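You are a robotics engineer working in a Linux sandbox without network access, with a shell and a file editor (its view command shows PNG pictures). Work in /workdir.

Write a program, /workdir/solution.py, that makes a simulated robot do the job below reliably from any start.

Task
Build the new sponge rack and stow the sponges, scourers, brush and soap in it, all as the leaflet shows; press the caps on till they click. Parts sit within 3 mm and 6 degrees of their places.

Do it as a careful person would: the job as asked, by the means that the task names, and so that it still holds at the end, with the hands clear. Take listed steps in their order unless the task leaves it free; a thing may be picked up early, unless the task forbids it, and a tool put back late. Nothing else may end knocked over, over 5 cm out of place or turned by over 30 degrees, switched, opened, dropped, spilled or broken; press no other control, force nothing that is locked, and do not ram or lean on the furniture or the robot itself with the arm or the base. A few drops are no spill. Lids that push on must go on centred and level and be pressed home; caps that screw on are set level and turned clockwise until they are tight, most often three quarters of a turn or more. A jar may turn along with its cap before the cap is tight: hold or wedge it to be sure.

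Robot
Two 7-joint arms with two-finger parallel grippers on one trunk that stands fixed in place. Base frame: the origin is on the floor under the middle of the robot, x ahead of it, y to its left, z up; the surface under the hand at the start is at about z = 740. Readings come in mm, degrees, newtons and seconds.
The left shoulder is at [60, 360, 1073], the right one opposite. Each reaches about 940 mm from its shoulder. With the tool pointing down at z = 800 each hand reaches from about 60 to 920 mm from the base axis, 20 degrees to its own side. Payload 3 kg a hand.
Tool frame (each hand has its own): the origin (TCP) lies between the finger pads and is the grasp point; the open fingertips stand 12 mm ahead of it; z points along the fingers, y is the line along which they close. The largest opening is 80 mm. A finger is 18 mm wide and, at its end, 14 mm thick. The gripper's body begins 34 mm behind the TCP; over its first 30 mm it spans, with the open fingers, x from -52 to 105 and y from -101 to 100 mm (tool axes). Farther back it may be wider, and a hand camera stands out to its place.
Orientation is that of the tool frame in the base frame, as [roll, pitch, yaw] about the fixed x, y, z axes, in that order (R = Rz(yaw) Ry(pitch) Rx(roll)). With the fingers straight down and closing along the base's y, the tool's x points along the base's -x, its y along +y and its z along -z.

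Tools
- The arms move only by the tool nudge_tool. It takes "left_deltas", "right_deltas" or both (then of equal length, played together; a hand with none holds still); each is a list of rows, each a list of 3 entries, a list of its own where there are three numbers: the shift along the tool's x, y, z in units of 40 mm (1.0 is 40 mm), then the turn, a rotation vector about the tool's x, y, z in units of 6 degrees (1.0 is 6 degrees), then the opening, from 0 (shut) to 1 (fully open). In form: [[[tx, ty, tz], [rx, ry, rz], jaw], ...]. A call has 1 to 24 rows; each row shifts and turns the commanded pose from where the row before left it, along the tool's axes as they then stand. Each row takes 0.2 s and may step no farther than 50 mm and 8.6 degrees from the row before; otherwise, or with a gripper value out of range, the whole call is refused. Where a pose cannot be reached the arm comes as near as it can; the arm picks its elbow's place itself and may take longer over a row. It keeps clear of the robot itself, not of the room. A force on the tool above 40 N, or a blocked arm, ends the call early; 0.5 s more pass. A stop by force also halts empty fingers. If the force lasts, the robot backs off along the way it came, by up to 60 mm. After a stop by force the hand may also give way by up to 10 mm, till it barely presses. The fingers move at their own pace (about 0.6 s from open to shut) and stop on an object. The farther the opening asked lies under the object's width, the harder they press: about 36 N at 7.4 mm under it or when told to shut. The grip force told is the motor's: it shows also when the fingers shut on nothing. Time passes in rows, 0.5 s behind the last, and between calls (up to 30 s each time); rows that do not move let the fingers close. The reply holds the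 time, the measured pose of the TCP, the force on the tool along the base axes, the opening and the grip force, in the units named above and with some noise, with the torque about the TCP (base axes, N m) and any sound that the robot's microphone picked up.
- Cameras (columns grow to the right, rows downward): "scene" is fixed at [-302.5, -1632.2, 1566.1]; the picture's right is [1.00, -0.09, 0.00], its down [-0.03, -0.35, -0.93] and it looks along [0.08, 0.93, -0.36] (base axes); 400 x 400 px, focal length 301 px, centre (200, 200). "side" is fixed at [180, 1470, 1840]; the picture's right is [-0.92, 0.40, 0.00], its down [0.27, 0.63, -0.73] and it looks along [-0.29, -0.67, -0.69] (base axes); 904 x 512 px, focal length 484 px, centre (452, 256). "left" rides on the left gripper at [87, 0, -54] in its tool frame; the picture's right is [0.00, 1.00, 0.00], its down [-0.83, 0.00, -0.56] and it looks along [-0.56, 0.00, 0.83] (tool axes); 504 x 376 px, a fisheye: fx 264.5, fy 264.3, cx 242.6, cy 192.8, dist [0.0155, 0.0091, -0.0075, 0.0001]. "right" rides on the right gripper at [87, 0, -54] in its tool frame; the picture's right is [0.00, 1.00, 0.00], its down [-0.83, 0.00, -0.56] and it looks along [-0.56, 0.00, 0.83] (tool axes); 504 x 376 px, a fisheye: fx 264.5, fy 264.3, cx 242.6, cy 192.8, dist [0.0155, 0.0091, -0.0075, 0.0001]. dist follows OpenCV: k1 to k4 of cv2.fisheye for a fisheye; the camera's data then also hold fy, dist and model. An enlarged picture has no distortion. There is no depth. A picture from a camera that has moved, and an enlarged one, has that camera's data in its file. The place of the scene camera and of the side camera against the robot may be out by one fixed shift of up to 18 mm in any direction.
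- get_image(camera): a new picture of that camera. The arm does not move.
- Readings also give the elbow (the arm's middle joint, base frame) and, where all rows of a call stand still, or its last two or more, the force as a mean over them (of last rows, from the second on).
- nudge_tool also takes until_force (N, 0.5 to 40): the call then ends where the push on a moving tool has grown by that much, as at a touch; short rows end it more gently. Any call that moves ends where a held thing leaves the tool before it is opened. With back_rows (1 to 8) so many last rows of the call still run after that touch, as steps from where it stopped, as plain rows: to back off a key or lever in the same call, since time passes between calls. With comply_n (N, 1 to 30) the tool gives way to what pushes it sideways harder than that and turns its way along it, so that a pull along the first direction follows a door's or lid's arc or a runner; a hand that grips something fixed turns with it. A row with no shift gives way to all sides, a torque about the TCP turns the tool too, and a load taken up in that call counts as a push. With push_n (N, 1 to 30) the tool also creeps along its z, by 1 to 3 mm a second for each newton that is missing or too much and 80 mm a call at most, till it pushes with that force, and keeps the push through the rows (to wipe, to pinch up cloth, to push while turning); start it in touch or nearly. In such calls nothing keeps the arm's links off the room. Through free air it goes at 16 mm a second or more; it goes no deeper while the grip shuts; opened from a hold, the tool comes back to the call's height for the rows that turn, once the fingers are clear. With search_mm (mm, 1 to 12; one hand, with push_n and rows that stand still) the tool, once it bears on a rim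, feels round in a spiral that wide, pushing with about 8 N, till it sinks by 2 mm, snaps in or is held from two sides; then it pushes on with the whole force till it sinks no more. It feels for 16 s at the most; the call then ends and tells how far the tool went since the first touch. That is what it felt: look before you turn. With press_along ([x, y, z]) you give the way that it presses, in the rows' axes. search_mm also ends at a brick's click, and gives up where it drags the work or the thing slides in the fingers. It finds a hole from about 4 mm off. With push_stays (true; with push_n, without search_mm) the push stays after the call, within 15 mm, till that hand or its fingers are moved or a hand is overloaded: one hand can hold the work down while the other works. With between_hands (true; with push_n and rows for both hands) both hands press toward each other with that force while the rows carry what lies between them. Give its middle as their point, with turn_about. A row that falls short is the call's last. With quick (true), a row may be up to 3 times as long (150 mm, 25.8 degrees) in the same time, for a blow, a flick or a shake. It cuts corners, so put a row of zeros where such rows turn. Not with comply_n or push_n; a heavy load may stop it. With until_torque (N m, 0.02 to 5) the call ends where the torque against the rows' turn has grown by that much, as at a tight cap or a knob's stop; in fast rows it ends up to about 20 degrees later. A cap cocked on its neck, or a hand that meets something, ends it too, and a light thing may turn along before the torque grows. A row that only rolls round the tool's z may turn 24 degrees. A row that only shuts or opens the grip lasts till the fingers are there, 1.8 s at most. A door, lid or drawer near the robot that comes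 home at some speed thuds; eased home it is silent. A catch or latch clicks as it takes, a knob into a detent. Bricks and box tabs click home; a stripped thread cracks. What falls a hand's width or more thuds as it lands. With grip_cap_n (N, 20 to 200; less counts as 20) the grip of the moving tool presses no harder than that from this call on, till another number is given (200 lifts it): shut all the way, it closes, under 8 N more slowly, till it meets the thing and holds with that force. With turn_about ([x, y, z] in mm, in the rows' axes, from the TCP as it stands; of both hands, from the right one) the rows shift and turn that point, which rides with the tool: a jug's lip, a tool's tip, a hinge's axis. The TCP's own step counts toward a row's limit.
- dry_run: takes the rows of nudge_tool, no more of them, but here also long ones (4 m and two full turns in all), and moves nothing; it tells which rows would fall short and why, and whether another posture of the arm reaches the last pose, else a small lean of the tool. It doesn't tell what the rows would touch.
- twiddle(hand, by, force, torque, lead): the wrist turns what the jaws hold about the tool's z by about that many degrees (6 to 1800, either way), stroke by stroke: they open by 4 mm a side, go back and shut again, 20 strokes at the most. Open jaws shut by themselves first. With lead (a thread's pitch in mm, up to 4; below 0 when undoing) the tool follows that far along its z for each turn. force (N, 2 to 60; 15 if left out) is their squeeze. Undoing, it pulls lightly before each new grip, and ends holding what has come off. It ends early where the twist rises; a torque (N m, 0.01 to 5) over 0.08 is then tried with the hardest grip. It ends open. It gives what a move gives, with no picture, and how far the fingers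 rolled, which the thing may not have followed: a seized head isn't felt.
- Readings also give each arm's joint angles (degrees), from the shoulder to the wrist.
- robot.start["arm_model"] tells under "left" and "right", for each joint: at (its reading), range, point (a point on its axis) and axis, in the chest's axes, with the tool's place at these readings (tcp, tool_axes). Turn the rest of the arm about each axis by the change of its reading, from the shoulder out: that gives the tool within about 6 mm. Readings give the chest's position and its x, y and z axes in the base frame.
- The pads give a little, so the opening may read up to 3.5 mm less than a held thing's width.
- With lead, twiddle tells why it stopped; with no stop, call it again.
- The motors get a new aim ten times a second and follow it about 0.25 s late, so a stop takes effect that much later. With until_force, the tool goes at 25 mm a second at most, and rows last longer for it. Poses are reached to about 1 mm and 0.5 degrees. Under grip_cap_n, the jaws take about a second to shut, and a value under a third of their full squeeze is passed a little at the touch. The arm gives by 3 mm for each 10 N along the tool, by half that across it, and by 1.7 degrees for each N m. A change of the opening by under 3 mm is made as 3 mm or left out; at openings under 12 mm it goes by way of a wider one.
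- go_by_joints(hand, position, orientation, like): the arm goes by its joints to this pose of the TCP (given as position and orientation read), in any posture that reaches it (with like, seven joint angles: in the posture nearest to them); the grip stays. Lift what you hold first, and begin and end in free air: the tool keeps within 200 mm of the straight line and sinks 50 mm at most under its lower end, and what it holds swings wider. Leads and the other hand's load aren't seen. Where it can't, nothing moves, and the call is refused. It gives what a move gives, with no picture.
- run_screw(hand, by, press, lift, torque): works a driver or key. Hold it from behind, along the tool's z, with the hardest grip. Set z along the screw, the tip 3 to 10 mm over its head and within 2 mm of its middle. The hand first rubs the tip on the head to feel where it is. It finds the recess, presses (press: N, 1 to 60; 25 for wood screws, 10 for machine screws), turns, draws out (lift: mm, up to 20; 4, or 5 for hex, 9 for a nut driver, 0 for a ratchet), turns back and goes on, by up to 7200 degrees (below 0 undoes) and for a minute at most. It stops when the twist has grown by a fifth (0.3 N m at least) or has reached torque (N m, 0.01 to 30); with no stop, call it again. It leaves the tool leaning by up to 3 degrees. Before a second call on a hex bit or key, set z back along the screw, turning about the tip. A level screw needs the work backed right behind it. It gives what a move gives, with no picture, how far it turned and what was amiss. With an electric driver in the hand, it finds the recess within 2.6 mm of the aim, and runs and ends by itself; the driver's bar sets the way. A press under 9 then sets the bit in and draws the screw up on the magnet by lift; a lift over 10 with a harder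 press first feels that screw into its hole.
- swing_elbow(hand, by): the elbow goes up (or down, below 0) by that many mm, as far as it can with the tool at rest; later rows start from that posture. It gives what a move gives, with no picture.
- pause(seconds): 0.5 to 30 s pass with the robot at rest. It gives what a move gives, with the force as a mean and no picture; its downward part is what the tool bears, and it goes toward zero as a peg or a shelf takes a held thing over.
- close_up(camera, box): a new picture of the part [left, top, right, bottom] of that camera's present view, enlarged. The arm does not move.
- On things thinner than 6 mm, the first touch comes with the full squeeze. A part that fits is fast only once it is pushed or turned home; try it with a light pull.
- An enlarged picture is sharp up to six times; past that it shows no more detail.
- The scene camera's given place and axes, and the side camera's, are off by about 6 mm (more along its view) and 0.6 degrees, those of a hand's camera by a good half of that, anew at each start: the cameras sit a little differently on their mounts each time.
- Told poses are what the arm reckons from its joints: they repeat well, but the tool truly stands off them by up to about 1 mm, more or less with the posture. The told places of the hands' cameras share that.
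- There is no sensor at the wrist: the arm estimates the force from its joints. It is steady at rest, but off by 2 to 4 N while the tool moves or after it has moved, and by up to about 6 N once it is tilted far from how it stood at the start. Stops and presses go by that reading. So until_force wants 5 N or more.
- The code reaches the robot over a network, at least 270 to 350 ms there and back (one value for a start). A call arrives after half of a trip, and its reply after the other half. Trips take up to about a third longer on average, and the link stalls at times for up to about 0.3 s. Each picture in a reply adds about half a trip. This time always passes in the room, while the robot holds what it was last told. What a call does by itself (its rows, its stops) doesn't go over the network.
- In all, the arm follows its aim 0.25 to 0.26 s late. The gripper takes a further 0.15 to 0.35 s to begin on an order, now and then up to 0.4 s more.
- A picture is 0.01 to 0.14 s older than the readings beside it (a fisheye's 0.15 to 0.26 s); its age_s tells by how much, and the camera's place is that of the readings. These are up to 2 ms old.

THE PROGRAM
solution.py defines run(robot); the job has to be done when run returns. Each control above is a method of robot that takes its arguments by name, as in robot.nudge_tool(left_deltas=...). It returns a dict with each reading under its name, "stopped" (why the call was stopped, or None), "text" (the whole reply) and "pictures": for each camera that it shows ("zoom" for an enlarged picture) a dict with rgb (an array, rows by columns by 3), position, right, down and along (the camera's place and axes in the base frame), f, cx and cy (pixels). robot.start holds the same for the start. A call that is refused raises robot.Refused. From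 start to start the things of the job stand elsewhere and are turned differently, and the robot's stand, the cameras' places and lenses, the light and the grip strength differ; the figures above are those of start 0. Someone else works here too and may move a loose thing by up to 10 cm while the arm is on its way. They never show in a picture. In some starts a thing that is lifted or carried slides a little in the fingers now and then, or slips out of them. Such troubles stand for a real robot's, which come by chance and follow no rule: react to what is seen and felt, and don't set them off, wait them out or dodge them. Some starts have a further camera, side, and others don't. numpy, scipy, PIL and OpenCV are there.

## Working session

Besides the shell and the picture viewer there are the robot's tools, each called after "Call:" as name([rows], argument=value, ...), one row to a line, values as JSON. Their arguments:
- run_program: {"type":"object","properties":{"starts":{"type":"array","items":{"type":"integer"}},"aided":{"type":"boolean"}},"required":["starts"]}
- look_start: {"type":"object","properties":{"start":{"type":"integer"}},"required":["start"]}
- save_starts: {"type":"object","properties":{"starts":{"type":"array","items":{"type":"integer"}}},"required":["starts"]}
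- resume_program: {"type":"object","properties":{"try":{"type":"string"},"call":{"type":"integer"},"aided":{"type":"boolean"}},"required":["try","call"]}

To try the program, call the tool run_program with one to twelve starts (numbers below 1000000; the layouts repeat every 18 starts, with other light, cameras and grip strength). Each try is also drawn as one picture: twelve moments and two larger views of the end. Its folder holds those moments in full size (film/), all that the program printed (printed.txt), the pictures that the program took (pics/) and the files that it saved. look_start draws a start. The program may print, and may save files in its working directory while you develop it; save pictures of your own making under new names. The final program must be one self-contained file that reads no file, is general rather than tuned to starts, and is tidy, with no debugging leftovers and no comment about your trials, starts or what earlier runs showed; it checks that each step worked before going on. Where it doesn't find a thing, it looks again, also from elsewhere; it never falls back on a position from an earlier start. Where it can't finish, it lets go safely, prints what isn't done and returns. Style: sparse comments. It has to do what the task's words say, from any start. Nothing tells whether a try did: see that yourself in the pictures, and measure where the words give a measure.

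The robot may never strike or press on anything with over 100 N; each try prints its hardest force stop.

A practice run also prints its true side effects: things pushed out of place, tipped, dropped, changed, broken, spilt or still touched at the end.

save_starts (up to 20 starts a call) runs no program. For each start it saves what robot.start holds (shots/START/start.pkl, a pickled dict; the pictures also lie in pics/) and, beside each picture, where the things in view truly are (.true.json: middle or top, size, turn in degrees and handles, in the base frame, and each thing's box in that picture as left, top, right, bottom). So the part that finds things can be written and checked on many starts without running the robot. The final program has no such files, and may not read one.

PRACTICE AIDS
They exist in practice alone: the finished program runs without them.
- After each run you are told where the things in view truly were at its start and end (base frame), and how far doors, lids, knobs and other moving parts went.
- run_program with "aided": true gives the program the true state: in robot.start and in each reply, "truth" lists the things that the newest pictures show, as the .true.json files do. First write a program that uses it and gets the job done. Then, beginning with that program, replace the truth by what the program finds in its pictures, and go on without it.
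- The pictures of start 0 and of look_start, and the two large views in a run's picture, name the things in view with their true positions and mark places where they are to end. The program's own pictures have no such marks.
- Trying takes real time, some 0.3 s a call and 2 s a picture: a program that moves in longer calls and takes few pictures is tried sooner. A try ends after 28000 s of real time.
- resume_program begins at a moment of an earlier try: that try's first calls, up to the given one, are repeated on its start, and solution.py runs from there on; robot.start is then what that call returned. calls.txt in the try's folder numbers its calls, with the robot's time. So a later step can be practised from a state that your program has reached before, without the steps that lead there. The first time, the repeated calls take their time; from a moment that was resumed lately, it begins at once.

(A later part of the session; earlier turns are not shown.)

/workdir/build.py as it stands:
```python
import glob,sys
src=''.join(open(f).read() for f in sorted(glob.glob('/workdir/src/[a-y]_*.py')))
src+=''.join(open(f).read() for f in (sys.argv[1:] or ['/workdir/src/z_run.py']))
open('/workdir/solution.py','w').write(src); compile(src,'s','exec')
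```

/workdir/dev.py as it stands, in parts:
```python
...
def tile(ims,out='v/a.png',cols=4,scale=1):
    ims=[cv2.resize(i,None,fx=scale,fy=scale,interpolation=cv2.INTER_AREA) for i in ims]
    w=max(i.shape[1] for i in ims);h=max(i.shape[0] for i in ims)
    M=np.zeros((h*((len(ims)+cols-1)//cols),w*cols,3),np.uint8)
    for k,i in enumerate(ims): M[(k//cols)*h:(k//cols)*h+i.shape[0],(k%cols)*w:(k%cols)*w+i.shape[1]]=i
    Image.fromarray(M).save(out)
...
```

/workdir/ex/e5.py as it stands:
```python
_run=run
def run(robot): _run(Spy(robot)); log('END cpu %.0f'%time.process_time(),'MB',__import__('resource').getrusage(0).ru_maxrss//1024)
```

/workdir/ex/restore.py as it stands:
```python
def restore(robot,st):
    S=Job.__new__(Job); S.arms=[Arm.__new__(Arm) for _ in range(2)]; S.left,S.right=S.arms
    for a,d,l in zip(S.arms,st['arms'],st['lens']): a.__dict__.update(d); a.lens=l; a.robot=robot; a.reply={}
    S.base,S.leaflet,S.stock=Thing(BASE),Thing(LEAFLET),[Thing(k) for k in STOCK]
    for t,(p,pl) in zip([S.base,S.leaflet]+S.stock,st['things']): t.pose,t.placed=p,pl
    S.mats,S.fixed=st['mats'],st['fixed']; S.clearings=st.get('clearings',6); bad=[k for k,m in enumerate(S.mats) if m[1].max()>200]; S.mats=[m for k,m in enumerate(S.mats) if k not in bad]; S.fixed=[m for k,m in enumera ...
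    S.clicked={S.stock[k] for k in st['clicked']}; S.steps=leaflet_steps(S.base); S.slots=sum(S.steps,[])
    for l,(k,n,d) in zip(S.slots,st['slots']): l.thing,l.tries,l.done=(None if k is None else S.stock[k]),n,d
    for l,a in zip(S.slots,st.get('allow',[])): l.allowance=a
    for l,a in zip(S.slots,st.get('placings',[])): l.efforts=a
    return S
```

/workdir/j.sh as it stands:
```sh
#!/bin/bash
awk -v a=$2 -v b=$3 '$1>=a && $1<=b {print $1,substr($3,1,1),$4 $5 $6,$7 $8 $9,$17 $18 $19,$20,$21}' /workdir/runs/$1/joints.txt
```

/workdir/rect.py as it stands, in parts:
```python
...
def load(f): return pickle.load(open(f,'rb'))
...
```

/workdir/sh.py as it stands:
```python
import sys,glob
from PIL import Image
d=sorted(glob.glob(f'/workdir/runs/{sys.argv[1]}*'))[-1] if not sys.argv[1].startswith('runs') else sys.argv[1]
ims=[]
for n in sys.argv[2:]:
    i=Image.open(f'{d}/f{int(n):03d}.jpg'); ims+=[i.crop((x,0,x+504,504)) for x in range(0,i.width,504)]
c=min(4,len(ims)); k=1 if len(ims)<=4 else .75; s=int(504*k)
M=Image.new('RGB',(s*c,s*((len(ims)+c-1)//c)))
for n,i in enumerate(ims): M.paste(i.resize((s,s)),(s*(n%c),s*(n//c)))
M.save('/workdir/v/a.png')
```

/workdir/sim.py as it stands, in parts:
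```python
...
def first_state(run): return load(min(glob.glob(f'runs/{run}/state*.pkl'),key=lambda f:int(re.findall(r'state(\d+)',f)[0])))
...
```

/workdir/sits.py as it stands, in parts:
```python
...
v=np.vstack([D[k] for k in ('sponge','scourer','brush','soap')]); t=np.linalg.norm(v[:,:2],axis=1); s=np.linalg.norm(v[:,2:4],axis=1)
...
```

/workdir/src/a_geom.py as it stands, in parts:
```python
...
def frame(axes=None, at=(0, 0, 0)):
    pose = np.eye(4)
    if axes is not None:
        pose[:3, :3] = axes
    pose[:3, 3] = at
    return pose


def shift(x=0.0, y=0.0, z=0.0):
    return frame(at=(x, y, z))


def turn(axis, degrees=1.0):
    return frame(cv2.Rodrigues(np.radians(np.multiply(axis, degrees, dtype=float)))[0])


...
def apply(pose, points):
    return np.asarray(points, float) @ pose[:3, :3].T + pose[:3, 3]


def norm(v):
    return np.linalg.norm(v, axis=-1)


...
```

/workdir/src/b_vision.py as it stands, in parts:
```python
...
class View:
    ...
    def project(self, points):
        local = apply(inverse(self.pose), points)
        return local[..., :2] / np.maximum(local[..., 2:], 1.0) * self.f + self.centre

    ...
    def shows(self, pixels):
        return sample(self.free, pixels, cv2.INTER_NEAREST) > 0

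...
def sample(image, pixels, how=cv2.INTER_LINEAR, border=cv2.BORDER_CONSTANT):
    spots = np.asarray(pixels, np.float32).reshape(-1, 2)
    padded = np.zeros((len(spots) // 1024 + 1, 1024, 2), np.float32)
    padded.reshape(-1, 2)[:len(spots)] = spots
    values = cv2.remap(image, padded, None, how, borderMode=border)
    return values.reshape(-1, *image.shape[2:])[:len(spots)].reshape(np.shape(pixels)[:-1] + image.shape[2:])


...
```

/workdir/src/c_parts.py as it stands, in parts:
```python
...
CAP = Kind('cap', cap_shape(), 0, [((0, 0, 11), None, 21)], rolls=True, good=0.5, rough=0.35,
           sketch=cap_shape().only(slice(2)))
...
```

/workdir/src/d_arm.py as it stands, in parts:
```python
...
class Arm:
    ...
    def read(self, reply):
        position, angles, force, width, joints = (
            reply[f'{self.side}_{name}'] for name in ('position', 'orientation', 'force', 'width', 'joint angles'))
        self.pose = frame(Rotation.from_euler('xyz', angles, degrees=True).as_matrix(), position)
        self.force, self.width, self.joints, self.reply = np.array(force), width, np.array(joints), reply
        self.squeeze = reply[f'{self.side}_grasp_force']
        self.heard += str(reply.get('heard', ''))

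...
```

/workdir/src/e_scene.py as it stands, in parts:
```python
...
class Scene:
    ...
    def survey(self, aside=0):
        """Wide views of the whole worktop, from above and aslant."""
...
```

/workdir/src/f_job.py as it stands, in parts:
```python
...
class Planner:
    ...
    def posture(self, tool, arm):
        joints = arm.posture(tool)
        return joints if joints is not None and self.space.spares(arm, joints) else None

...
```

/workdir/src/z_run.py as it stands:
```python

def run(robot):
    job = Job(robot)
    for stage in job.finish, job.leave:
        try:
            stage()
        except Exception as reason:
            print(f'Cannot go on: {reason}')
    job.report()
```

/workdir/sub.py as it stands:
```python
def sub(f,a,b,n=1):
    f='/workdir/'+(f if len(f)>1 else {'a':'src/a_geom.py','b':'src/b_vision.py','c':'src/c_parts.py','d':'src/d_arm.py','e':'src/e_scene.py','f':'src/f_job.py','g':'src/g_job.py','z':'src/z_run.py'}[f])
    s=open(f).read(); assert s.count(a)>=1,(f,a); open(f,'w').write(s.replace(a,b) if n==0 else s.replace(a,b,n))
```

```bash
cd /workdir && grep -E '^\[(19[0-9]|2[0-5][0-9]) ' runs/026_start18/log.txt | grep -v ' fit ' | cut -c1-190; ./j.sh 026_start18 208 214;  ./j.sh 026_start18 230 235; echo; grep -E '^\[(9[0-4][0-9]) ' runs/026_start31/log.txt | grep -v ' fit ' | cut -c1-190; ./j.sh 026_start31 920 935; grep -E '^\[(108[0-9]|1090|807|859) ' runs/026_start25/log.txt | cut -c1-150;  grep -E 'refine tall post' runs/026_start25/log.txt | tail -5
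```

```text
[192 513s]  refine sponge basket [480.0, 394.4, 750.6, 176.6, 0.0] 0.72 [-0.6, -0.5, -0.4] f65
[196 523s]  refine brush basket [456.8, 587.0, 750.5, 15.4, 6.7] 0.69 [-0.2, -0.5, 0.3] f66
[196 523s] STOCK [('base', [568.7, 143.9, 739.2, -86.3, 0.0]), ('leaflet', [695.6, 151.0, 737.9, -90.1, 0.0]), ('sponge basket', [480.0, 394.4, 750.6, 176.6, 0.0]), ('brush basket', [456.8, 
[196 523s] == advance drip pan 0
[202 540s] plan drip pan left  slant 0->0 yaw -91->-266 grip [-22.0, 41.0, 17.0] open 15 8 goal [568.7, 143.9, 746.2, -86.3, 0.0] 0.4s
[206 550s]  refine base [568.7, 143.9, 739.7, -86.4, 0.0] 0.53 [0.0, 0.0, 0.5] f77
[210 559s]  refine drip pan [356.9, 83.1, 749.5, 88.7, 0.0] 0.79 [0.3, 0.4, 0.7] f78
[210 559s] plan drip pan left  slant 0->0 yaw -91->-266 grip [-22.0, 41.0, 17.0] open 15 8 goal [568.7, 143.9, 746.7, -86.4, 0.0] 0.3s
[213 570s] TROUBLE in pick the left arm stands badly for carrying the drip pan
[214 572s] == advance drip pan 1
[220 583s] plan drip pan left  slant 10->10 yaw 89->-86 grip [1.0, 41.0, 17.0] open 10 8 goal [568.7, 143.9, 746.7, -86.4, 0.0] 0.5s
[224 594s]  refine base [569.0, 144.2, 739.8, -86.4, 0.0] 0.52 [0.3, 0.3, 0.1] f89
[226 598s] rearrange left [-22.0, -9.0, 57.0, 136.0, 18.0, 64.0, -156.0]
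[228 603s] rearranged left [30.0, -20.0, 8.0, 135.0, 3.0, 64.0, -144.0]
[230 608s]  refine drip pan [356.8, 83.2, 749.4, 88.7, 0.0] 0.83 [-0.0, 0.1, -0.2] f90
[230 608s] plan drip pan left  slant 10->10 yaw 89->-86 grip [1.0, 41.0, 17.0] open 10 8 goal [569.0, 144.2, 746.8, -86.4, 0.0] 0.4s
[234 622s] TROUBLE in pick the left arm stands badly for carrying the drip pan
[235 624s] == advance drip pan 2
[241 640s] plan drip pan left  slant 0->0 yaw -91->-266 grip [-44.0, 41.0, 17.0] open 15 8 goal [569.0, 144.2, 746.8, -86.4, 0.0] 1.1s
[245 651s]  refine base [568.7, 143.9, 739.8, -86.4, 0.0] 0.54 [-0.2, -0.3, -0.0] f101
[249 660s]  refine drip pan [356.9, 82.9, 749.4, 88.7, 0.0] 0.79 [0.0, -0.2, 0.1] f102
[249 660s] plan drip pan left  slant 0->0 yaw -91->-266 grip [-44.0, 41.0, 17.0] open 15 8 goal [568.7, 143.9, 746.8, -86.4, 0.0] 1.1s
[253 672s]  refine drip pan [356.9, 82.6, 749.7, 88.8, 0.0] 0.86 [0.1, -0.4, 0.2] f103
[253 672s]  refine drip pan [356.9, 82.9, 749.6, 88.7, 0.0] 0.81 [-0.0, 0.4, -0.0] f104
[255 678s]    left in row 12 (left hand): the force on the tool changed by as much as was a  [314.8, 39.4, 766.3] [1.6, -0.6, 1.5] 14.9
209 l [402.5,83.1,984.0] [179.7,15.1,-0.2] [1.5,0.6,-0.9] 80.0 0.1
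211 l [315.5,62.0,871.2] [-179.9,0.3,88.5] [1.6,-0.6,1.1] 80.0 0.1
212 l [315.7,62.0,871.4] [-179.9,0.3,88.5] [1.8,-0.5,1.0] 15.2 0.2
213 l [316.1,61.5,810.0] [-179.9,0.3,88.5] [1.7,0.3,0.1] 15.2 0.0
214 l [316.1,61.7,810.0] [-179.9,0.3,88.5] [1.6,0.3,0.0] 80.0 0.1
231 l [322.0,90.9,917.1] [-179.9,-8.5,-117.8] [1.3,0.3,0.7] 80.0 0.1
232 l [314.9,85.2,873.4] [-179.9,-9.9,-91.6] [1.7,0.0,0.2] 80.0 0.0
233 l [315.1,85.3,873.4] [-179.9,-9.9,-91.6] [1.8,0.1,0.1] 10.2 0.1
234 l [314.7,85.9,818.0] [-179.9,-9.9,-91.6] [1.8,-1.5,0.2] 10.2 0.0
235 l [314.9,85.9,818.1] [-179.9,-9.9,-91.6] [1.9,-1.4,0.1] 80.0 0.0

[900 2098s] rearrange right [-111.0, -55.0, 128.0, 59.0, 40.0, 82.0, 26.0]
[902 2105s] rearranged right [32.0, -6.0, 9.0, 121.0, 1.0, 65.0, 41.0]
[904 2109s]  refine brush [627.8, 141.9, 870.3, -28.5, 0.0] 0.81 [-0.5, 0.1, -1.2] f337
[904 2109s] SITS brush [-0.9, -0.2] 1.6 0.0
[904 2109s] == advance soap 0
[906 2114s] plan soap right  slant 15->15 yaw 16->-194 grip [-0.0, -1.0, 88.0] open 41 27 goal [627.5, 200.1, 871.9, -88.8, 0.0] 0.9s
[910 2122s]  refine brush basket [630.0, 113.0, 869.2, 91.2, 0.0] 0.76 [0.0, -0.2, -0.4] f339
[915 2134s]  refine soap [742.9, -153.2, 739.4, 121.4, 0.0] 0.75 [0.4, -0.2, -0.1] f340
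[915 2134s] plan soap right  slant 15->15 yaw 16->-194 grip [-0.0, -1.0, 88.0] open 41 27 goal [627.5, 200.0, 871.7, -88.8, 0.0] 0.8s
[919 2145s]  refine soap [742.3, -152.3, 740.2, 120.5, 0.0] 0.76 [-0.6, 0.9, 0.9] f341
[919 2145s]  refine soap [742.8, -152.9, 739.5, 121.0, 0.0] 0.75 [0.5, -0.6, -0.8] f342
[926 2158s] picked width 21.1 31.6
[927 2158s]   TRUE soap dispenser in tool [-8.5, -0.3, 35.1] est [-9.1, -0.0, 34.3] 120.0 0
[927 2158s]  grip soap [0.59] best 0.59 [-1.2, 0.1, -0.9] [0.2, 0.2, 0.0] f344
[927 2158s] TROUBLE in advance no clear way for the right arm
[929 2164s] release [-1.2  0.  -0.1] width 21.1 thing [742.9, -152.2, 741.5, 121.0, 0.3]
[933 2170s] == advance soap 1
[935 2174s] plan soap right  slant 15->15 yaw 46->-164 grip [0.0, -1.0, 88.0] open 41 27 goal [627.5, 200.0, 871.7, -88.8, 0.0] 0.6s
[940 2183s]  refine brush basket [630.3, 113.1, 869.2, 91.2, 0.0] 0.75 [0.3, 0.2, -0.0] f346
[944 2194s]  refine soap [741.9, -152.2, 739.6, 120.3, 0.0] 0.82 [-0.7, 0.0, -1.9] f347
[944 2194s] plan soap right  slant 15->15 yaw 45->-164 grip [0.0, -1.0, 88.0] open 41 27 goal [627.7, 200.1, 871.7, -88.8, 0.0] 0.7s
[948 2203s]  refine soap [741.3, -152.5, 740.0, 121.0, 0.0] 0.66 [-0.6, -0.3, 0.4] f348
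[948 2203s]  refine soap [741.7, -152.3, 739.8, 121.0, 0.0] 0.76 [0.4, 0.2, -0.2] f349
920 r [742.8,-152.3,877.4] [-179.9,-14.8,-164.1] [0.5,-0.1,-2.3] 41.1 0.2
921 r [742.7,-152.4,826.4] [-179.9,-14.8,-164.1] [0.2,-0.6,-1.7] 41.1 0.0
923 r [743.4,-152.4,827.8] [-180.0,-14.7,-164.0] [-0.7,-1.3,1.1] 21.4 19.1
924 r [742.9,-152.4,829.9] [-179.9,-14.7,-164.0] [-0.6,-1.1,-3.3] 21.4 18.3
925 r [742.9,-152.5,829.6] [-179.9,-14.7,-164.0] [-0.5,-0.9,-3.4] 21.1 31.4
926 r [742.6,-152.5,872.1] [-179.9,-14.7,-164.0] [-0.5,1.4,-4.8] 21.1 31.6
928 r [742.5,-152.5,871.7] [-179.9,-14.7,-164.0] [-0.3,1.6,-4.7] 21.1 31.7
929 r [742.5,-152.2,828.4] [-179.9,-14.7,-164.0] [-1.2,0.0,-0.1] 21.1 31.5
930 r [742.4,-152.2,828.5] [-179.9,-14.7,-164.0] [-1.6,0.0,1.1] 41.1 0.0
931 r [742.2,-152.2,848.6] [-179.9,-14.7,-164.0] [-0.5,-0.9,-1.8] 41.1 0.1
932 r [742.1,-152.4,892.7] [-179.9,-14.5,-164.0] [-0.4,-1.1,-0.5] 41.1 0.1
933 r [742.1,-152.3,892.9] [-179.9,-14.5,-164.0] [0.2,-0.9,0.0] 79.9 0.1
934 r [740.8,-112.2,1125.4] [-179.7,-24.0,-90.0] [0.9,0.6,-1.7] 79.9 0.1
[807 1883s]  refine cap [574.7, 283.8, 901.2, -15.8, 0.0] 0.97 [-1.7, -0.8, 0.6] f313
[807 1883s] SITS cap [-0.6, -0.3] 3.1 0.0
[859 2012s]  refine cap [575.3, 15.8, 900.4, -1.2, 0.0] 0.94 [-1.2, -1.0, -0.3] f325
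[859 2012s] SITS cap [-0.3, -0.2] 2.1 0.0
[1082 2460s]  refine soap [576.4, 237.3, 872.2, -89.9, 0.0] 0.74 [1.2, -0.1, -0.5] f380
[1082 2460s] SITS soap [0.5, 0.3] 0.2 0.3
[1082 2460s] == advance cap 1
[1086 2469s]  refine cap [576.8, 283.7, 902.1, -12.0, 0.0] 0.87 [2.1, -0.1, 0.9] f381
[1086 2469s] MISS cap [1.5, -0.4] 4.0 0.0
[1086 2469s] == advance cap 1
[1090 2478s]  refine cap [576.3, 16.1, 899.8, -1.1, 0.0] 0.95 [1.0, 0.2, -0.6] f382
[1090 2478s] SITS cap [0.7, 0.1] 1.5 0.0
[1090 2478s] == advance scourer 1
[717 1660s]  refine tall post [575.3, 16.8, 800.3, 1.0, 0.0] 0.87 [-0.2, -0.3, 0.2] f289
[757 1757s]  refine tall post [574.5, 283.9, 799.9, -0.0, 0.0] 0.73 [-0.2, 0.1, -0.2] f298
[762 1773s]  refine tall post [575.0, 16.6, 800.1, 1.0, 0.0] 0.70 [-0.2, -0.2, -0.2] f299
[774 1811s]  refine tall post [575.3, 284.1, 800.3, 0.0, 0.0] 0.70 [0.8, 0.2, 0.4] f306
[828 1948s]  refine tall post [575.6, 16.0, 800.7, 1.0, 0.0] 0.62 [0.5, -0.6, 0.6] f318
```

```bash
cd /workdir && python sh.py 026_start25 381 382; cat > t37.py <<'EOF'
exec(open('sim.py').read().split("if __name__")[0])
import ast
for run,st,n in (('026_start18',196,213),('026_start18',214,234),('026_start18',235,252),('026_start20',None,212)):
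    S=JOB[0]=restore(None,load(f'runs/{run}/state{st}.pkl') if st else first_state(run))
    l=[l for l in open(f'runs/{run}/joints.txt') if l.startswith(f'{n} ')][0]
    pos,ori,j=[ast.literal_eval(x) for x in re.findall(r'\[.*?\]',l)[:3]]
    T=frame(Rotation.from_euler('xyz',ori,degrees=True).as_matrix(),pos)
    print(run,n,j,S.left.posture(T).round())
print(S.left.limits)
EOF
python t37.py; awk '$1>=250 && $1<=268' runs/026_start18/joints.txt | cut -c1-160
```

```text
026_start18 213 [13.9, 11.8, 30.2, 155.9, -22.4, 14.8, -26.2] [ 38.  10.  10. 157.  -6.  14. -38.]
026_start18 234 [2.7, 8.7, 44.0, 163.6, 16.9, 3.3, 117.6] [ 35.   7.  17. 161.  43.   6.  98.]
026_start18 252 [28.4, 12.3, 19.8, 153.5, -15.7, 15.4, -28.7] [ 40.  12.  10. 154.  -8.  15. -34.]
026_start20 212 [11.0, 5.4, 22.9, 164.0, -10.9, 10.9, -45.3] [ 30.   5.   6. 164.  -2.  11. -51.]
[[-164.  164.]
 [ -99.   99.]
 [-164.  164.]
 [   6.  174.]
 [-164.  164.]
 [ -33.  179.]
 [-209.  119.]]
250 nudge_tool left [314.7, 40.1, 871.3] [179.9, 0.1, 88.4] [25.7, -0.3, 25.9, 154.8, 0.3, 25.3, -40.3] [2.4, -1.3, 0.7] 80.0 0.0
251 nudge_tool left [314.7, 39.9, 871.0] [179.9, 0.1, 88.4] [25.7, -0.2, 25.9, 154.8, 0.3, 25.3, -40.3] [2.4, -1.0, 0.7] 14.9 0.4
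252 nudge_tool left [314.0, 39.6, 809.6] [179.9, 0.1, 88.4] [28.4, 12.3, 19.8, 153.5, -15.7, 15.4, -28.7] [2.4, 0.2, 0.9] 14.9 0.0
254 nudge_tool left [314.5, 39.5, 809.9] [179.9, 0.1, 88.4] [28.4, 12.2, 19.8, 153.5, -15.6, 15.4, -28.8] [2.1, 0.1, 0.9] 14.9 0.0
255 nudge_tool left [314.8, 39.4, 766.3] [179.9, 0.1, 88.4] [35.2, 20.8, 10.9, 151.0, -24.6, 9.3, -21.8] [1.6, -0.6, 1.5] 14.9 0.0
257 nudge_tool left [314.8, 39.6, 766.3] [180.0, 0.1, 88.4] [35.1, 20.8, 11.1, 150.9, -24.5, 9.4, -21.9] [1.5, -0.8, 0.2] 2.5 20.8
258 nudge_tool left [314.7, 39.6, 769.8] [180.0, 0.1, 88.4] [34.4, 20.1, 11.8, 151.2, -24.0, 9.8, -22.3] [1.8, -1.2, -1.7] 2.5 20.1
259 nudge_tool left [314.6, 39.7, 769.7] [180.0, 0.1, 88.4] [34.3, 20.1, 11.9, 151.2, -23.9, 9.8, -22.4] [1.7, -1.1, -1.8] 2.2 39.3
260 nudge_tool left [314.8, 39.5, 811.0] [180.0, 0.2, 88.4] [27.6, 12.0, 20.6, 153.5, -15.4, 15.6, -29.0] [1.3, 0.0, -2.2] 2.2 39.0
262 nudge_tool left [528.3, 122.6, 908.1] [-179.9, 0.0, -139.3] [14.1, 10.5, 12.7, 132.2, -3.7, 37.5, 70.2] [0.8, -1.8, -1.4] 2.2 39.1
263 nudge_tool left [606.5, 192.1, 797.6] [179.9, -0.1, -86.5] [18.9, 30.3, -1.7, 121.6, 2.1, 28.2, 109.1] [1.5, 0.7, -0.4] 2.2 39.2
265 nudge_tool left [606.3, 191.5, 792.6] [179.8, -0.1, -86.5] [20.4, 30.9, -3.1, 121.5, 3.7, 27.8, 107.9] [2.2, 0.0, 0.6] 2.2 38.4
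266 nudge_tool left [606.5, 191.8, 768.7] [179.9, -0.1, -86.5] [23.2, 34.4, -5.5, 120.5, 7.5, 25.6, 105.3] [2.4, -0.2, 0.2] 2.2 39.3
267 nudge_tool left [606.6, 190.5, 763.4] [179.8, 0.0, -86.5] [23.4, 35.2, -5.5, 120.1, 7.6, 25.2, 105.4] [2.3, 0.3, 1.8] 2.2 39.0
268 nudge_tool left [606.7, 190.3, 763.2] [179.8, 0.0, -86.3] [23.4, 35.2, -5.6, 120.1, 7.7, 25.2, 105.7] [1.9, -0.2, 3.0] 8.4 0.4
```

View /workdir/v/a.png

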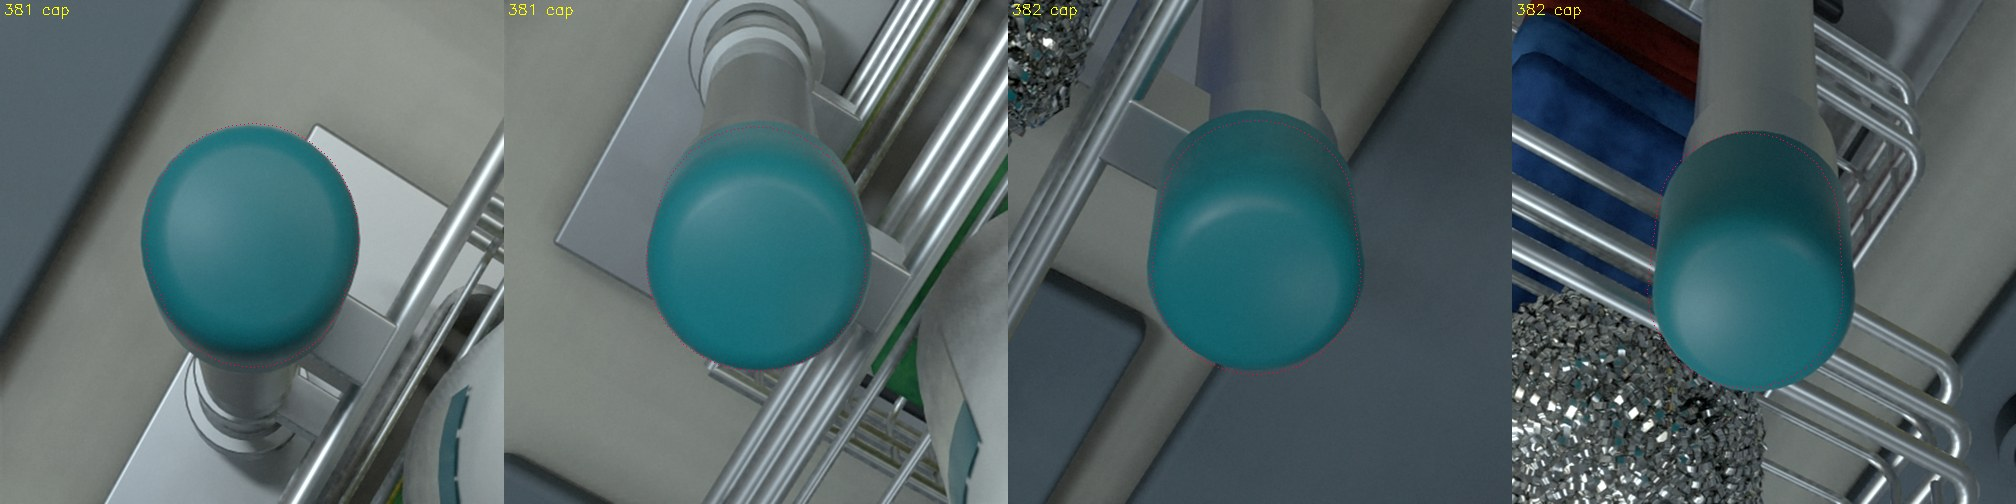

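```bash
cd /workdir && for r in runs/02[2-6]*; do grep -h TROUBLE $r/log.txt | sed -E 's/^\[[^]]*\] //; s/row [0-9]+/row/; s/(left|right) (arm|hand|camera)/X/g' | cut -c1-90 | sort | uniq -c | awk -v r=${r#runs/} '{n=$1; $1=""; print $0 "\t" r ":" n}'; done | awk -F'\t' '{a[$1]=a[$1] " " $2} END{for(k in a) print k " ::" a[k]}' | sed 's/_start/_/g' | sort; python sits.py 2>&1 | tail -20
```

```text
 TROUBLE in advance injected drop :: 024_36:3 024_37:1 024_38:3 024_40:2 024_43:3 024_45:3 024_46:3 024_48:1 025_37:3 025_40:2 025_41:3 025_44:3 025_47:1 025_48:3 025_49:3
 TROUBLE in advance no clear way for the X :: 022_13:1 025_49:1 026_31:1
 TROUBLE in advance no hand can bring the cap to its place :: 024_40:11
 TROUBLE in advance no hand can bring the drip pan to its place :: 023_30:8
 TROUBLE in advance no hand can bring the short post to its place :: 024_48:1
 TROUBLE in advance no hand can bring the tall post to its place :: 024_37:2
 TROUBLE in advance no hand can bring the yellow sponge to its place :: 025_40:11 025_47:11
 TROUBLE in advance the X was stopped: stopped in row (X): the force on the tool passed its :: 025_42:1
 TROUBLE in advance the X was stopped: stopped in row (X): the held thing left the tool; th :: 023_8:1 025_42:1 026_25:1
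 TROUBLE in advance the cap does not go down into its place :: 022_13:1 026_26:1
 TROUBLE in advance the drip pan does not go down into its place :: 022_15:4 025_42:6
 TROUBLE in advance the scourer does not go down into its place :: 025_48:1
 TROUBLE in advance the short post does not go down into its place :: 023_19:1
 TROUBLE in advance the tall post does not go down into its place :: 023_21:1
 TROUBLE in advance the yellow sponge has slipped out :: 022_17:1
 TROUBLE in finish the cap will not go into its place :: 022_8:1 024_40:1
 TROUBLE in finish the drip pan will not go into its place :: 022_15:1 023_30:1 025_42:1
 TROUBLE in finish the scourer will not go into its place :: 025_48:1
 TROUBLE in finish the short post will not go into its place :: 023_19:1 024_48:1
 TROUBLE in finish the tall post will not go into its place :: 024_37:1
 TROUBLE in finish the yellow sponge will not go into its place :: 022_17:1 025_40:1 025_47:1
 TROUBLE in make_room the X was stopped: stopped in row (X): the held thing left the tool; :: 025_44:1
 TROUBLE in pick no clear way for the X :: 022_13:1 023_15:1
 TROUBLE in pick the X stands badly for carrying the drip pan :: 022_22:1 022_23:1 023_19:1 024_36:1 024_37:1 024_40:1 025_37:1 025_49:1 026_18:2 026_20:2
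 TROUBLE in pick the X was stopped: stopped in row (X): the held thing left the tool; the c :: 023_17:1 023_29:1 026_26:1
 TROUBLE in pick the drip pan is not between the fingers :: 025_42:3
 TROUBLE in pick the fingers do not get down to the cap :: 022_8:9
 TROUBLE in pick the fingers do not get down to the drip pan :: 022_14:1 022_15:5 022_8:1 023_30:1 023_34:1 025_48:2
 TROUBLE in pick the fingers do not get down to the short post :: 023_19:8 024_48:2
 TROUBLE in pick the fingers do not get down to the sponge basket :: 025_41:1
 TROUBLE in pick the fingers do not get down to the yellow sponge :: 022_17:6 026_27:1
 TROUBLE in pick the fingers have no proper hold of the short post :: 024_48:3
 TROUBLE in pick the fingers have no proper hold of the tall post :: 024_37:6
 TROUBLE in pick the green sponge is no longer where it was :: 025_48:1
 TROUBLE in pick the red sponge is no longer where it was :: 022_23:1 024_40:1
 TROUBLE in pick the short post is no longer where it was :: 024_48:4
 TROUBLE in pick the short post is not between the fingers :: 024_48:1
 TROUBLE in pick the tall post is no longer where it was :: 024_37:3
 TROUBLE in pick the yellow sponge is no longer where it was :: 022_17:1 022_8:1 024_43:1
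 TROUBLE in search the scourer is not to be found :: 025_48:10
0 1 4 true>2.6: 0 >3: 0
1 1.5 0 true>2.6: 0 >3: 0
1.5 1.8 0 true>2.6: 0 >3: 0
1.8 2.1 0 true>2.6: 0 >3: 0
2.1 2.5 0 true>2.6: 0 >3: 0
2.5 9 0 true>2.6: 0 >3: 0
```

```bash
cd /workdir && cat sits.py; cat err.py; ls runs/026_start31 | grep -v -E '^(f|t)[0-9]+\.|^state'; cat runs/026_start31/printed.txt | head
```

```text
import pickle,glob,re,sys,collections,os
import numpy as np
NAMES={'scourer':'wire scourer','brush':'pot brush','soap':'soap dispenser'}
XS={'drip pan':[0],'sponge basket':[0],'brush basket':[0],'short post':[-134,134],'tall post':[-134,134],'yellow sponge':[-58],'green sponge':[-58],'red sponge':[58],'blue sponge':[58],'scourer':[87,29],'brush':[-29],'soap':[-87]}
D=collections.defaultdict(list)
for pat in sys.argv[1:]:
  for r in sorted(glob.glob('runs/'+pat)):
    if not os.path.exists(r+'/t000.pkl'): continue
    L=open(r+'/log.txt').read().split('\n'); base=None; goal={}
    for f in sorted(glob.glob(r+'/t*.pkl'))[::10]:
        T=pickle.load(open(f,'rb')); T=T['things'] if isinstance(T,dict) else T
        base=base or next((t for t in T if t['name']=='rack base'),None)
    for i,l in enumerate(L):
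        m=re.search(r'(SITS|MISS) (.*?) \[(.*?), (.*?)\]',l); p=re.search(r'refine .*?\[(.*?), (.*?),.* f(\d+)',L[i-1])
        if not m or not p or m[2]=='cap': continue
        T=pickle.load(open(f'{r}/t{int(p[3]):03d}.pkl','rb')); T=T['things'] if isinstance(T,dict) else T
        name=NAMES.get(m[2],m[2].replace(' sponge',' dish sponge')); est=np.array([float(p[1]),float(p[2])])
        c=[t for t in T if t['name']==name]
        if not c: continue
        t=min(c,key=lambda t:np.linalg.norm(t['centre'][:2]-est)); a=np.radians(base['yaw'])
        err=min((np.array(t['centre'][:2])-base['centre'][:2]-x*np.array([np.cos(a),np.sin(a)]) for x in XS[m[2]]),key=np.linalg.norm)
        if np.linalg.norm(err)<8: D['sponge' if m[2].endswith(' sponge') else 'post' if 'post' in m[2] else 'basket' if 'basket' in m[2] else m[2]].append([*err,float(m[3]),float(m[4]),*(est-t['centre'][:2])])
for k,v in D.items():
    v=np.array(v); f=lambda a:'%s±%s'%(a.mean(0).round(1).tolist(),a.std(0).round(1).tolist())
    print('%-9s n%d true %s max %.1f | seen %s | seen-true %s | abs meas err %s'%(k,len(v),f(v[:,:2]),np.linalg.norm(v[:,:2],axis=1).max(),f(v[:,2:4]),f(v[:,2:4]-v[:,:2]),f(v[:,4:])))
v=np.vstack([D[k] for k in ('sponge','scourer','brush','soap')]); t=np.linalg.norm(v[:,:2],axis=1); s=np.linalg.norm(v[:,2:4],axis=1)
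for a,b in (0,1),(1,1.5),(1.5,1.8),(1.8,2.1),(2.1,2.5),(2.5,9):
    k=(s>=a)&(s<b); print(a,b,k.sum(),'true>2.6:',(t[k]>2.6).sum(),'>3:',(t[k]>3).sum())
exec(open('dev.py').read())
import re
NAMES={'base':'rack base','soap':'soap dispenser','brush':'pot brush','scourer':'wire scourer'}
def tname(n): return NAMES.get(n,n.replace(' sponge',' dish sponge') if n.endswith('sponge') else n)
if __name__=='__main__':
  for pat in sys.argv[1:]:
    for r in sorted(glob.glob('runs/'+pat),key=lambda r:(r[5:8],int(r.split('start')[1]))):
        if not os.path.exists(r+'/survey.pkl'): continue
        d=load(r+'/survey.pkl'); s=int(r.split('start')[1])%18; T=truth(s); out=[]
        for n,p in d.get('things',[]):
            c=apply(p,KINDS[n].middle); m=[t for t in T if t['name']==tname(n)]
            if m:
                e=min((c-t['centre'] for t in m),key=norm); out.append(n.split()[0][:3]+n.split()[-1][0]+'%+.0f%+.0f%+.0f'%tuple(e) if norm(e)<9 else n.upper()+str(e.round()))
        print(r[5:],' '.join(out).replace('+0',' 0').replace('-0',' 0'))
calls.txt
film
film.png
joints.txt
log.txt
pics
printed.txt
solution.py
survey.pkl
no clear way for the right arm; trying again
The rack is built and filled.
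```

```bash
cd /workdir && python sits.py '02[3-6]*'; cat > fin.py <<'EOF'
import pickle,glob,sys,numpy as np
XS={'drip pan':[0],'sponge basket':[0],'brush basket':[0],'short post':[-134,134],'tall post':[-134,134],'yellow dish sponge':[-58],'green dish sponge':[-58],'red dish sponge':[58],'blue dish sponge':[58],'wire scourer':[87,29],'pot brush':[-29],'soap dispenser':[-87]}
for pat in sys.argv[1:]:
  for r in sorted(glob.glob('runs/'+pat)):
    last={}; fs=sorted(glob.glob(r+'/t[0-9]*.pkl'),key=lambda f:int(f.split('/t')[-1][:-4])); base=None
    for f in fs[-40:]:
        T=pickle.load(open(f,'rb')); T=T['things'] if isinstance(T,dict) else T
        base=next((t for t in T if t['name']=='rack base'),base)
        if not base: continue
        a=np.radians(base['yaw']); R=np.array([[np.cos(a),np.sin(a)],[-np.sin(a),np.cos(a)]])
        for t in T:
            if t['name'] in XS:
                p=R@(np.array(t['centre'][:2])-base['centre'][:2]); x=min(XS[t['name']],key=lambda x:abs(p[0]-x))
                if np.linalg.norm(p-[x,0])<20: last[t['name'],x]=(np.linalg.norm(p-[x,0]),t.get('tilt') or 0)
    print(r[5:],len(last),' '.join('%s:%.1f%s'%(k[0][:3],v[0],'/%d°'%v[1] if v[1] else '') for k,v in last.items() if v[0]>1.5 or v[1]>1))
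EOF
python fin.py '026*' '023*'
```

```text
drip pan  n47 true [0.1, 0.0]±[0.9, 1.0] max 3.2 | seen [0.3, -0.0]±[0.9, 1.0] | seen-true [0.2, -0.0]±[0.5, 0.4] | abs meas err [0.1, 0.1]±[0.6, 0.6]
post      n117 true [-0.1, 0.1]±[0.7, 0.5] max 2.0 | seen [-0.0, 0.0]±[0.6, 0.5] | seen-true [0.1, -0.1]±[0.8, 0.6] | abs meas err [-0.1, -0.0]±[0.5, 0.5]
basket    n62 true [0.0, -0.0]±[0.5, 0.4] max 1.0 | seen [0.3, 0.1]±[0.6, 0.4] | seen-true [0.3, 0.2]±[0.6, 0.5] | abs meas err [0.1, 0.2]±[0.7, 0.6]
sponge    n163 true [-0.1, -0.6]±[0.8, 1.4] max 7.5 | seen [0.0, -0.3]±[0.7, 1.2] | seen-true [0.1, 0.3]±[0.7, 0.7] | abs meas err [0.1, 0.4]±[0.7, 0.7]
scourer   n122 true [0.1, -0.3]±[1.0, 1.4] max 6.5 | seen [-0.0, -0.3]±[0.8, 1.3] | seen-true [-0.1, 0.0]±[0.8, 0.6] | abs meas err [-0.1, -0.3]±[0.7, 0.6]
brush     n55 true [-0.1, -0.6]±[1.1, 0.9] max 2.7 | seen [-0.3, -0.3]±[1.0, 0.7] | seen-true [-0.3, 0.2]±[0.7, 0.5] | abs meas err [-0.1, -0.1]±[0.6, 0.4]
soap      n52 true [0.6, -0.0]±[1.2, 0.9] max 4.0 | seen [0.1, 0.1]±[0.9, 0.9] | seen-true [-0.5, 0.1]±[0.9, 0.5] | abs meas err [-0.3, -0.2]±[0.7, 0.3]
0 1 197 true>2.6: 4 >3: 0
1 1.5 103 true>2.6: 2 >3: 0
1.5 1.8 35 true>2.6: 0 >3: 0
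1.8 2.1 25 true>2.6: 7 >3: 7
2.1 2.5 11 true>2.6: 1 >3: 1
2.5 9 21 true>2.6: 15 >3: 13
026_start18 15 tal:1.5 gre:2.1 wir:1.6 soa:2.1
026_start20 15 sho:1.6 tal:1.6 yel:2.2 wir:2.0
026_start25 15 yel:2.0
026_start26 15 blu:2.0 wir:2.2 pot:2.2
026_start27 15 tal:2.2 yel:2.0 red:2.2 wir:2.2
026_start28 15 sho:1.9 gre:2.0
026_start31 15 red:2.0
026_start66 15 
023_start15 15 pot:1.8
023_start17 15 sho:1.7 tal:1.7 yel:2.2
023_start19 2 
023_start21 15 
023_start29 15 yel:3.8 wir:1.5 pot:1.8
023_start30 0 
023_start34 15 pot:1.5
023_start8 15 pot:2.2
```

```bash
cd /workdir && ls v | head -80; ls runs | head -20; grep -l leaflet runs/00*/printed.txt 2>/dev/null | head; ls runs/001*/pics | head -40
```

```text
a.png
b.png
o1
o2
s0.png
s1.png
s1.txt
s13.png
s2.png
s2.txt
s3.png
s4.png
s5.png
s6.png
s7.png
s8.png
016_start0
016_start1
017_start0
017_start2
017_start3
017_start4
018_start10
018_start11
018_start12
018_start13
018_start16
018_start17
018_start4
018_start5
018_start6
018_start7
018_start8
018_start9
019_start11
019_start12ls: cannot access 'runs/001*/pics': No such file or directory
```

```bash
cd /workdir && cat > t37.py <<'EOF'
exec(open('dev.py').read())
out=[]
for r in ('026_start28','026_start31'):
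    d=load(f'runs/{r}/survey.pkl'); L=dict(d['things'])['leaflet']; lean=L@shift(z=6.5)@turn(X,60)
    x,y=np.meshgrid(np.arange(-215,215,.42),np.arange(300,-5,-.42)); P=apply(lean,np.dstack([x,y,0*x]))
    best=None
    for v in map(unpack,d['views']):
        px=v.project(P); sc=v.shows(px).mean()
        if best is None or sc>best[0]: best=(sc,sample(v.rgb,px))
    out.append(best[1]); print(best[0])
tile(out,cols=2)
EOF
python t37.py
```

```text
0.851510112190509
0.6696411300722146
```

View /workdir/v/a.png

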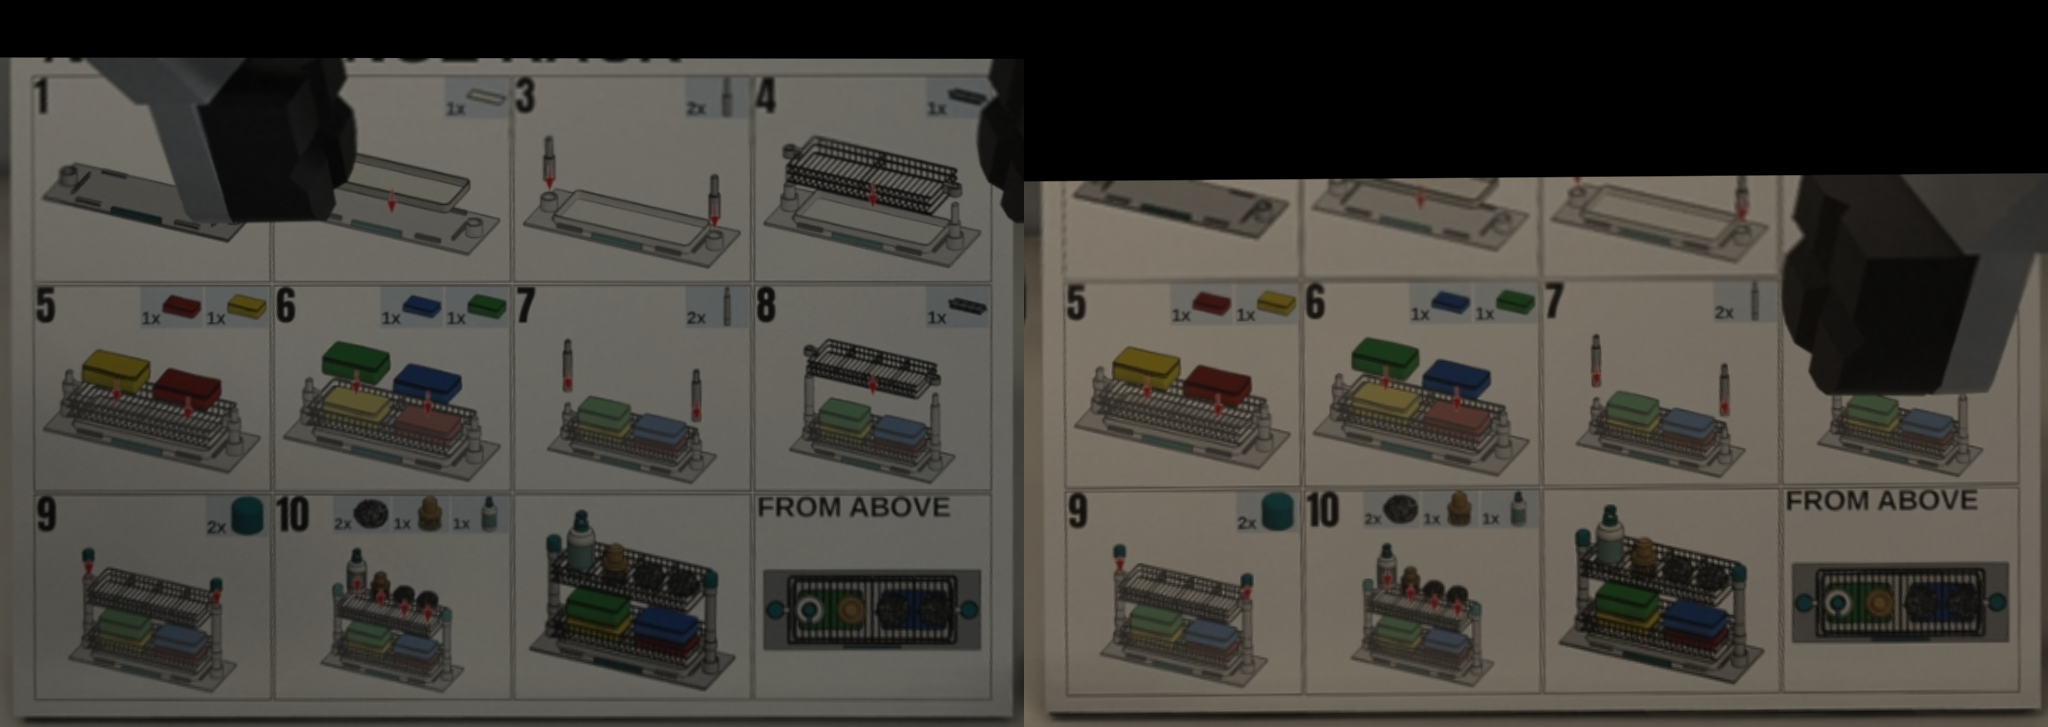

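```bash
cd /workdir && cat > p.py <<'EOF'
from sub import sub
sub('g',"slack = max(leeway / 3, 0.92 if slot.guided else 0.85)","slack = max(leeway / 3, 1.5 if slot.kind is CAP else 0.92 if slot.guided else 0.85)")
EOF
python p.py; python build.py ex/log.py src/z_run.py ex/e5.py; rm -rf runs/01[6-8]*
```

```text
(no output)
```

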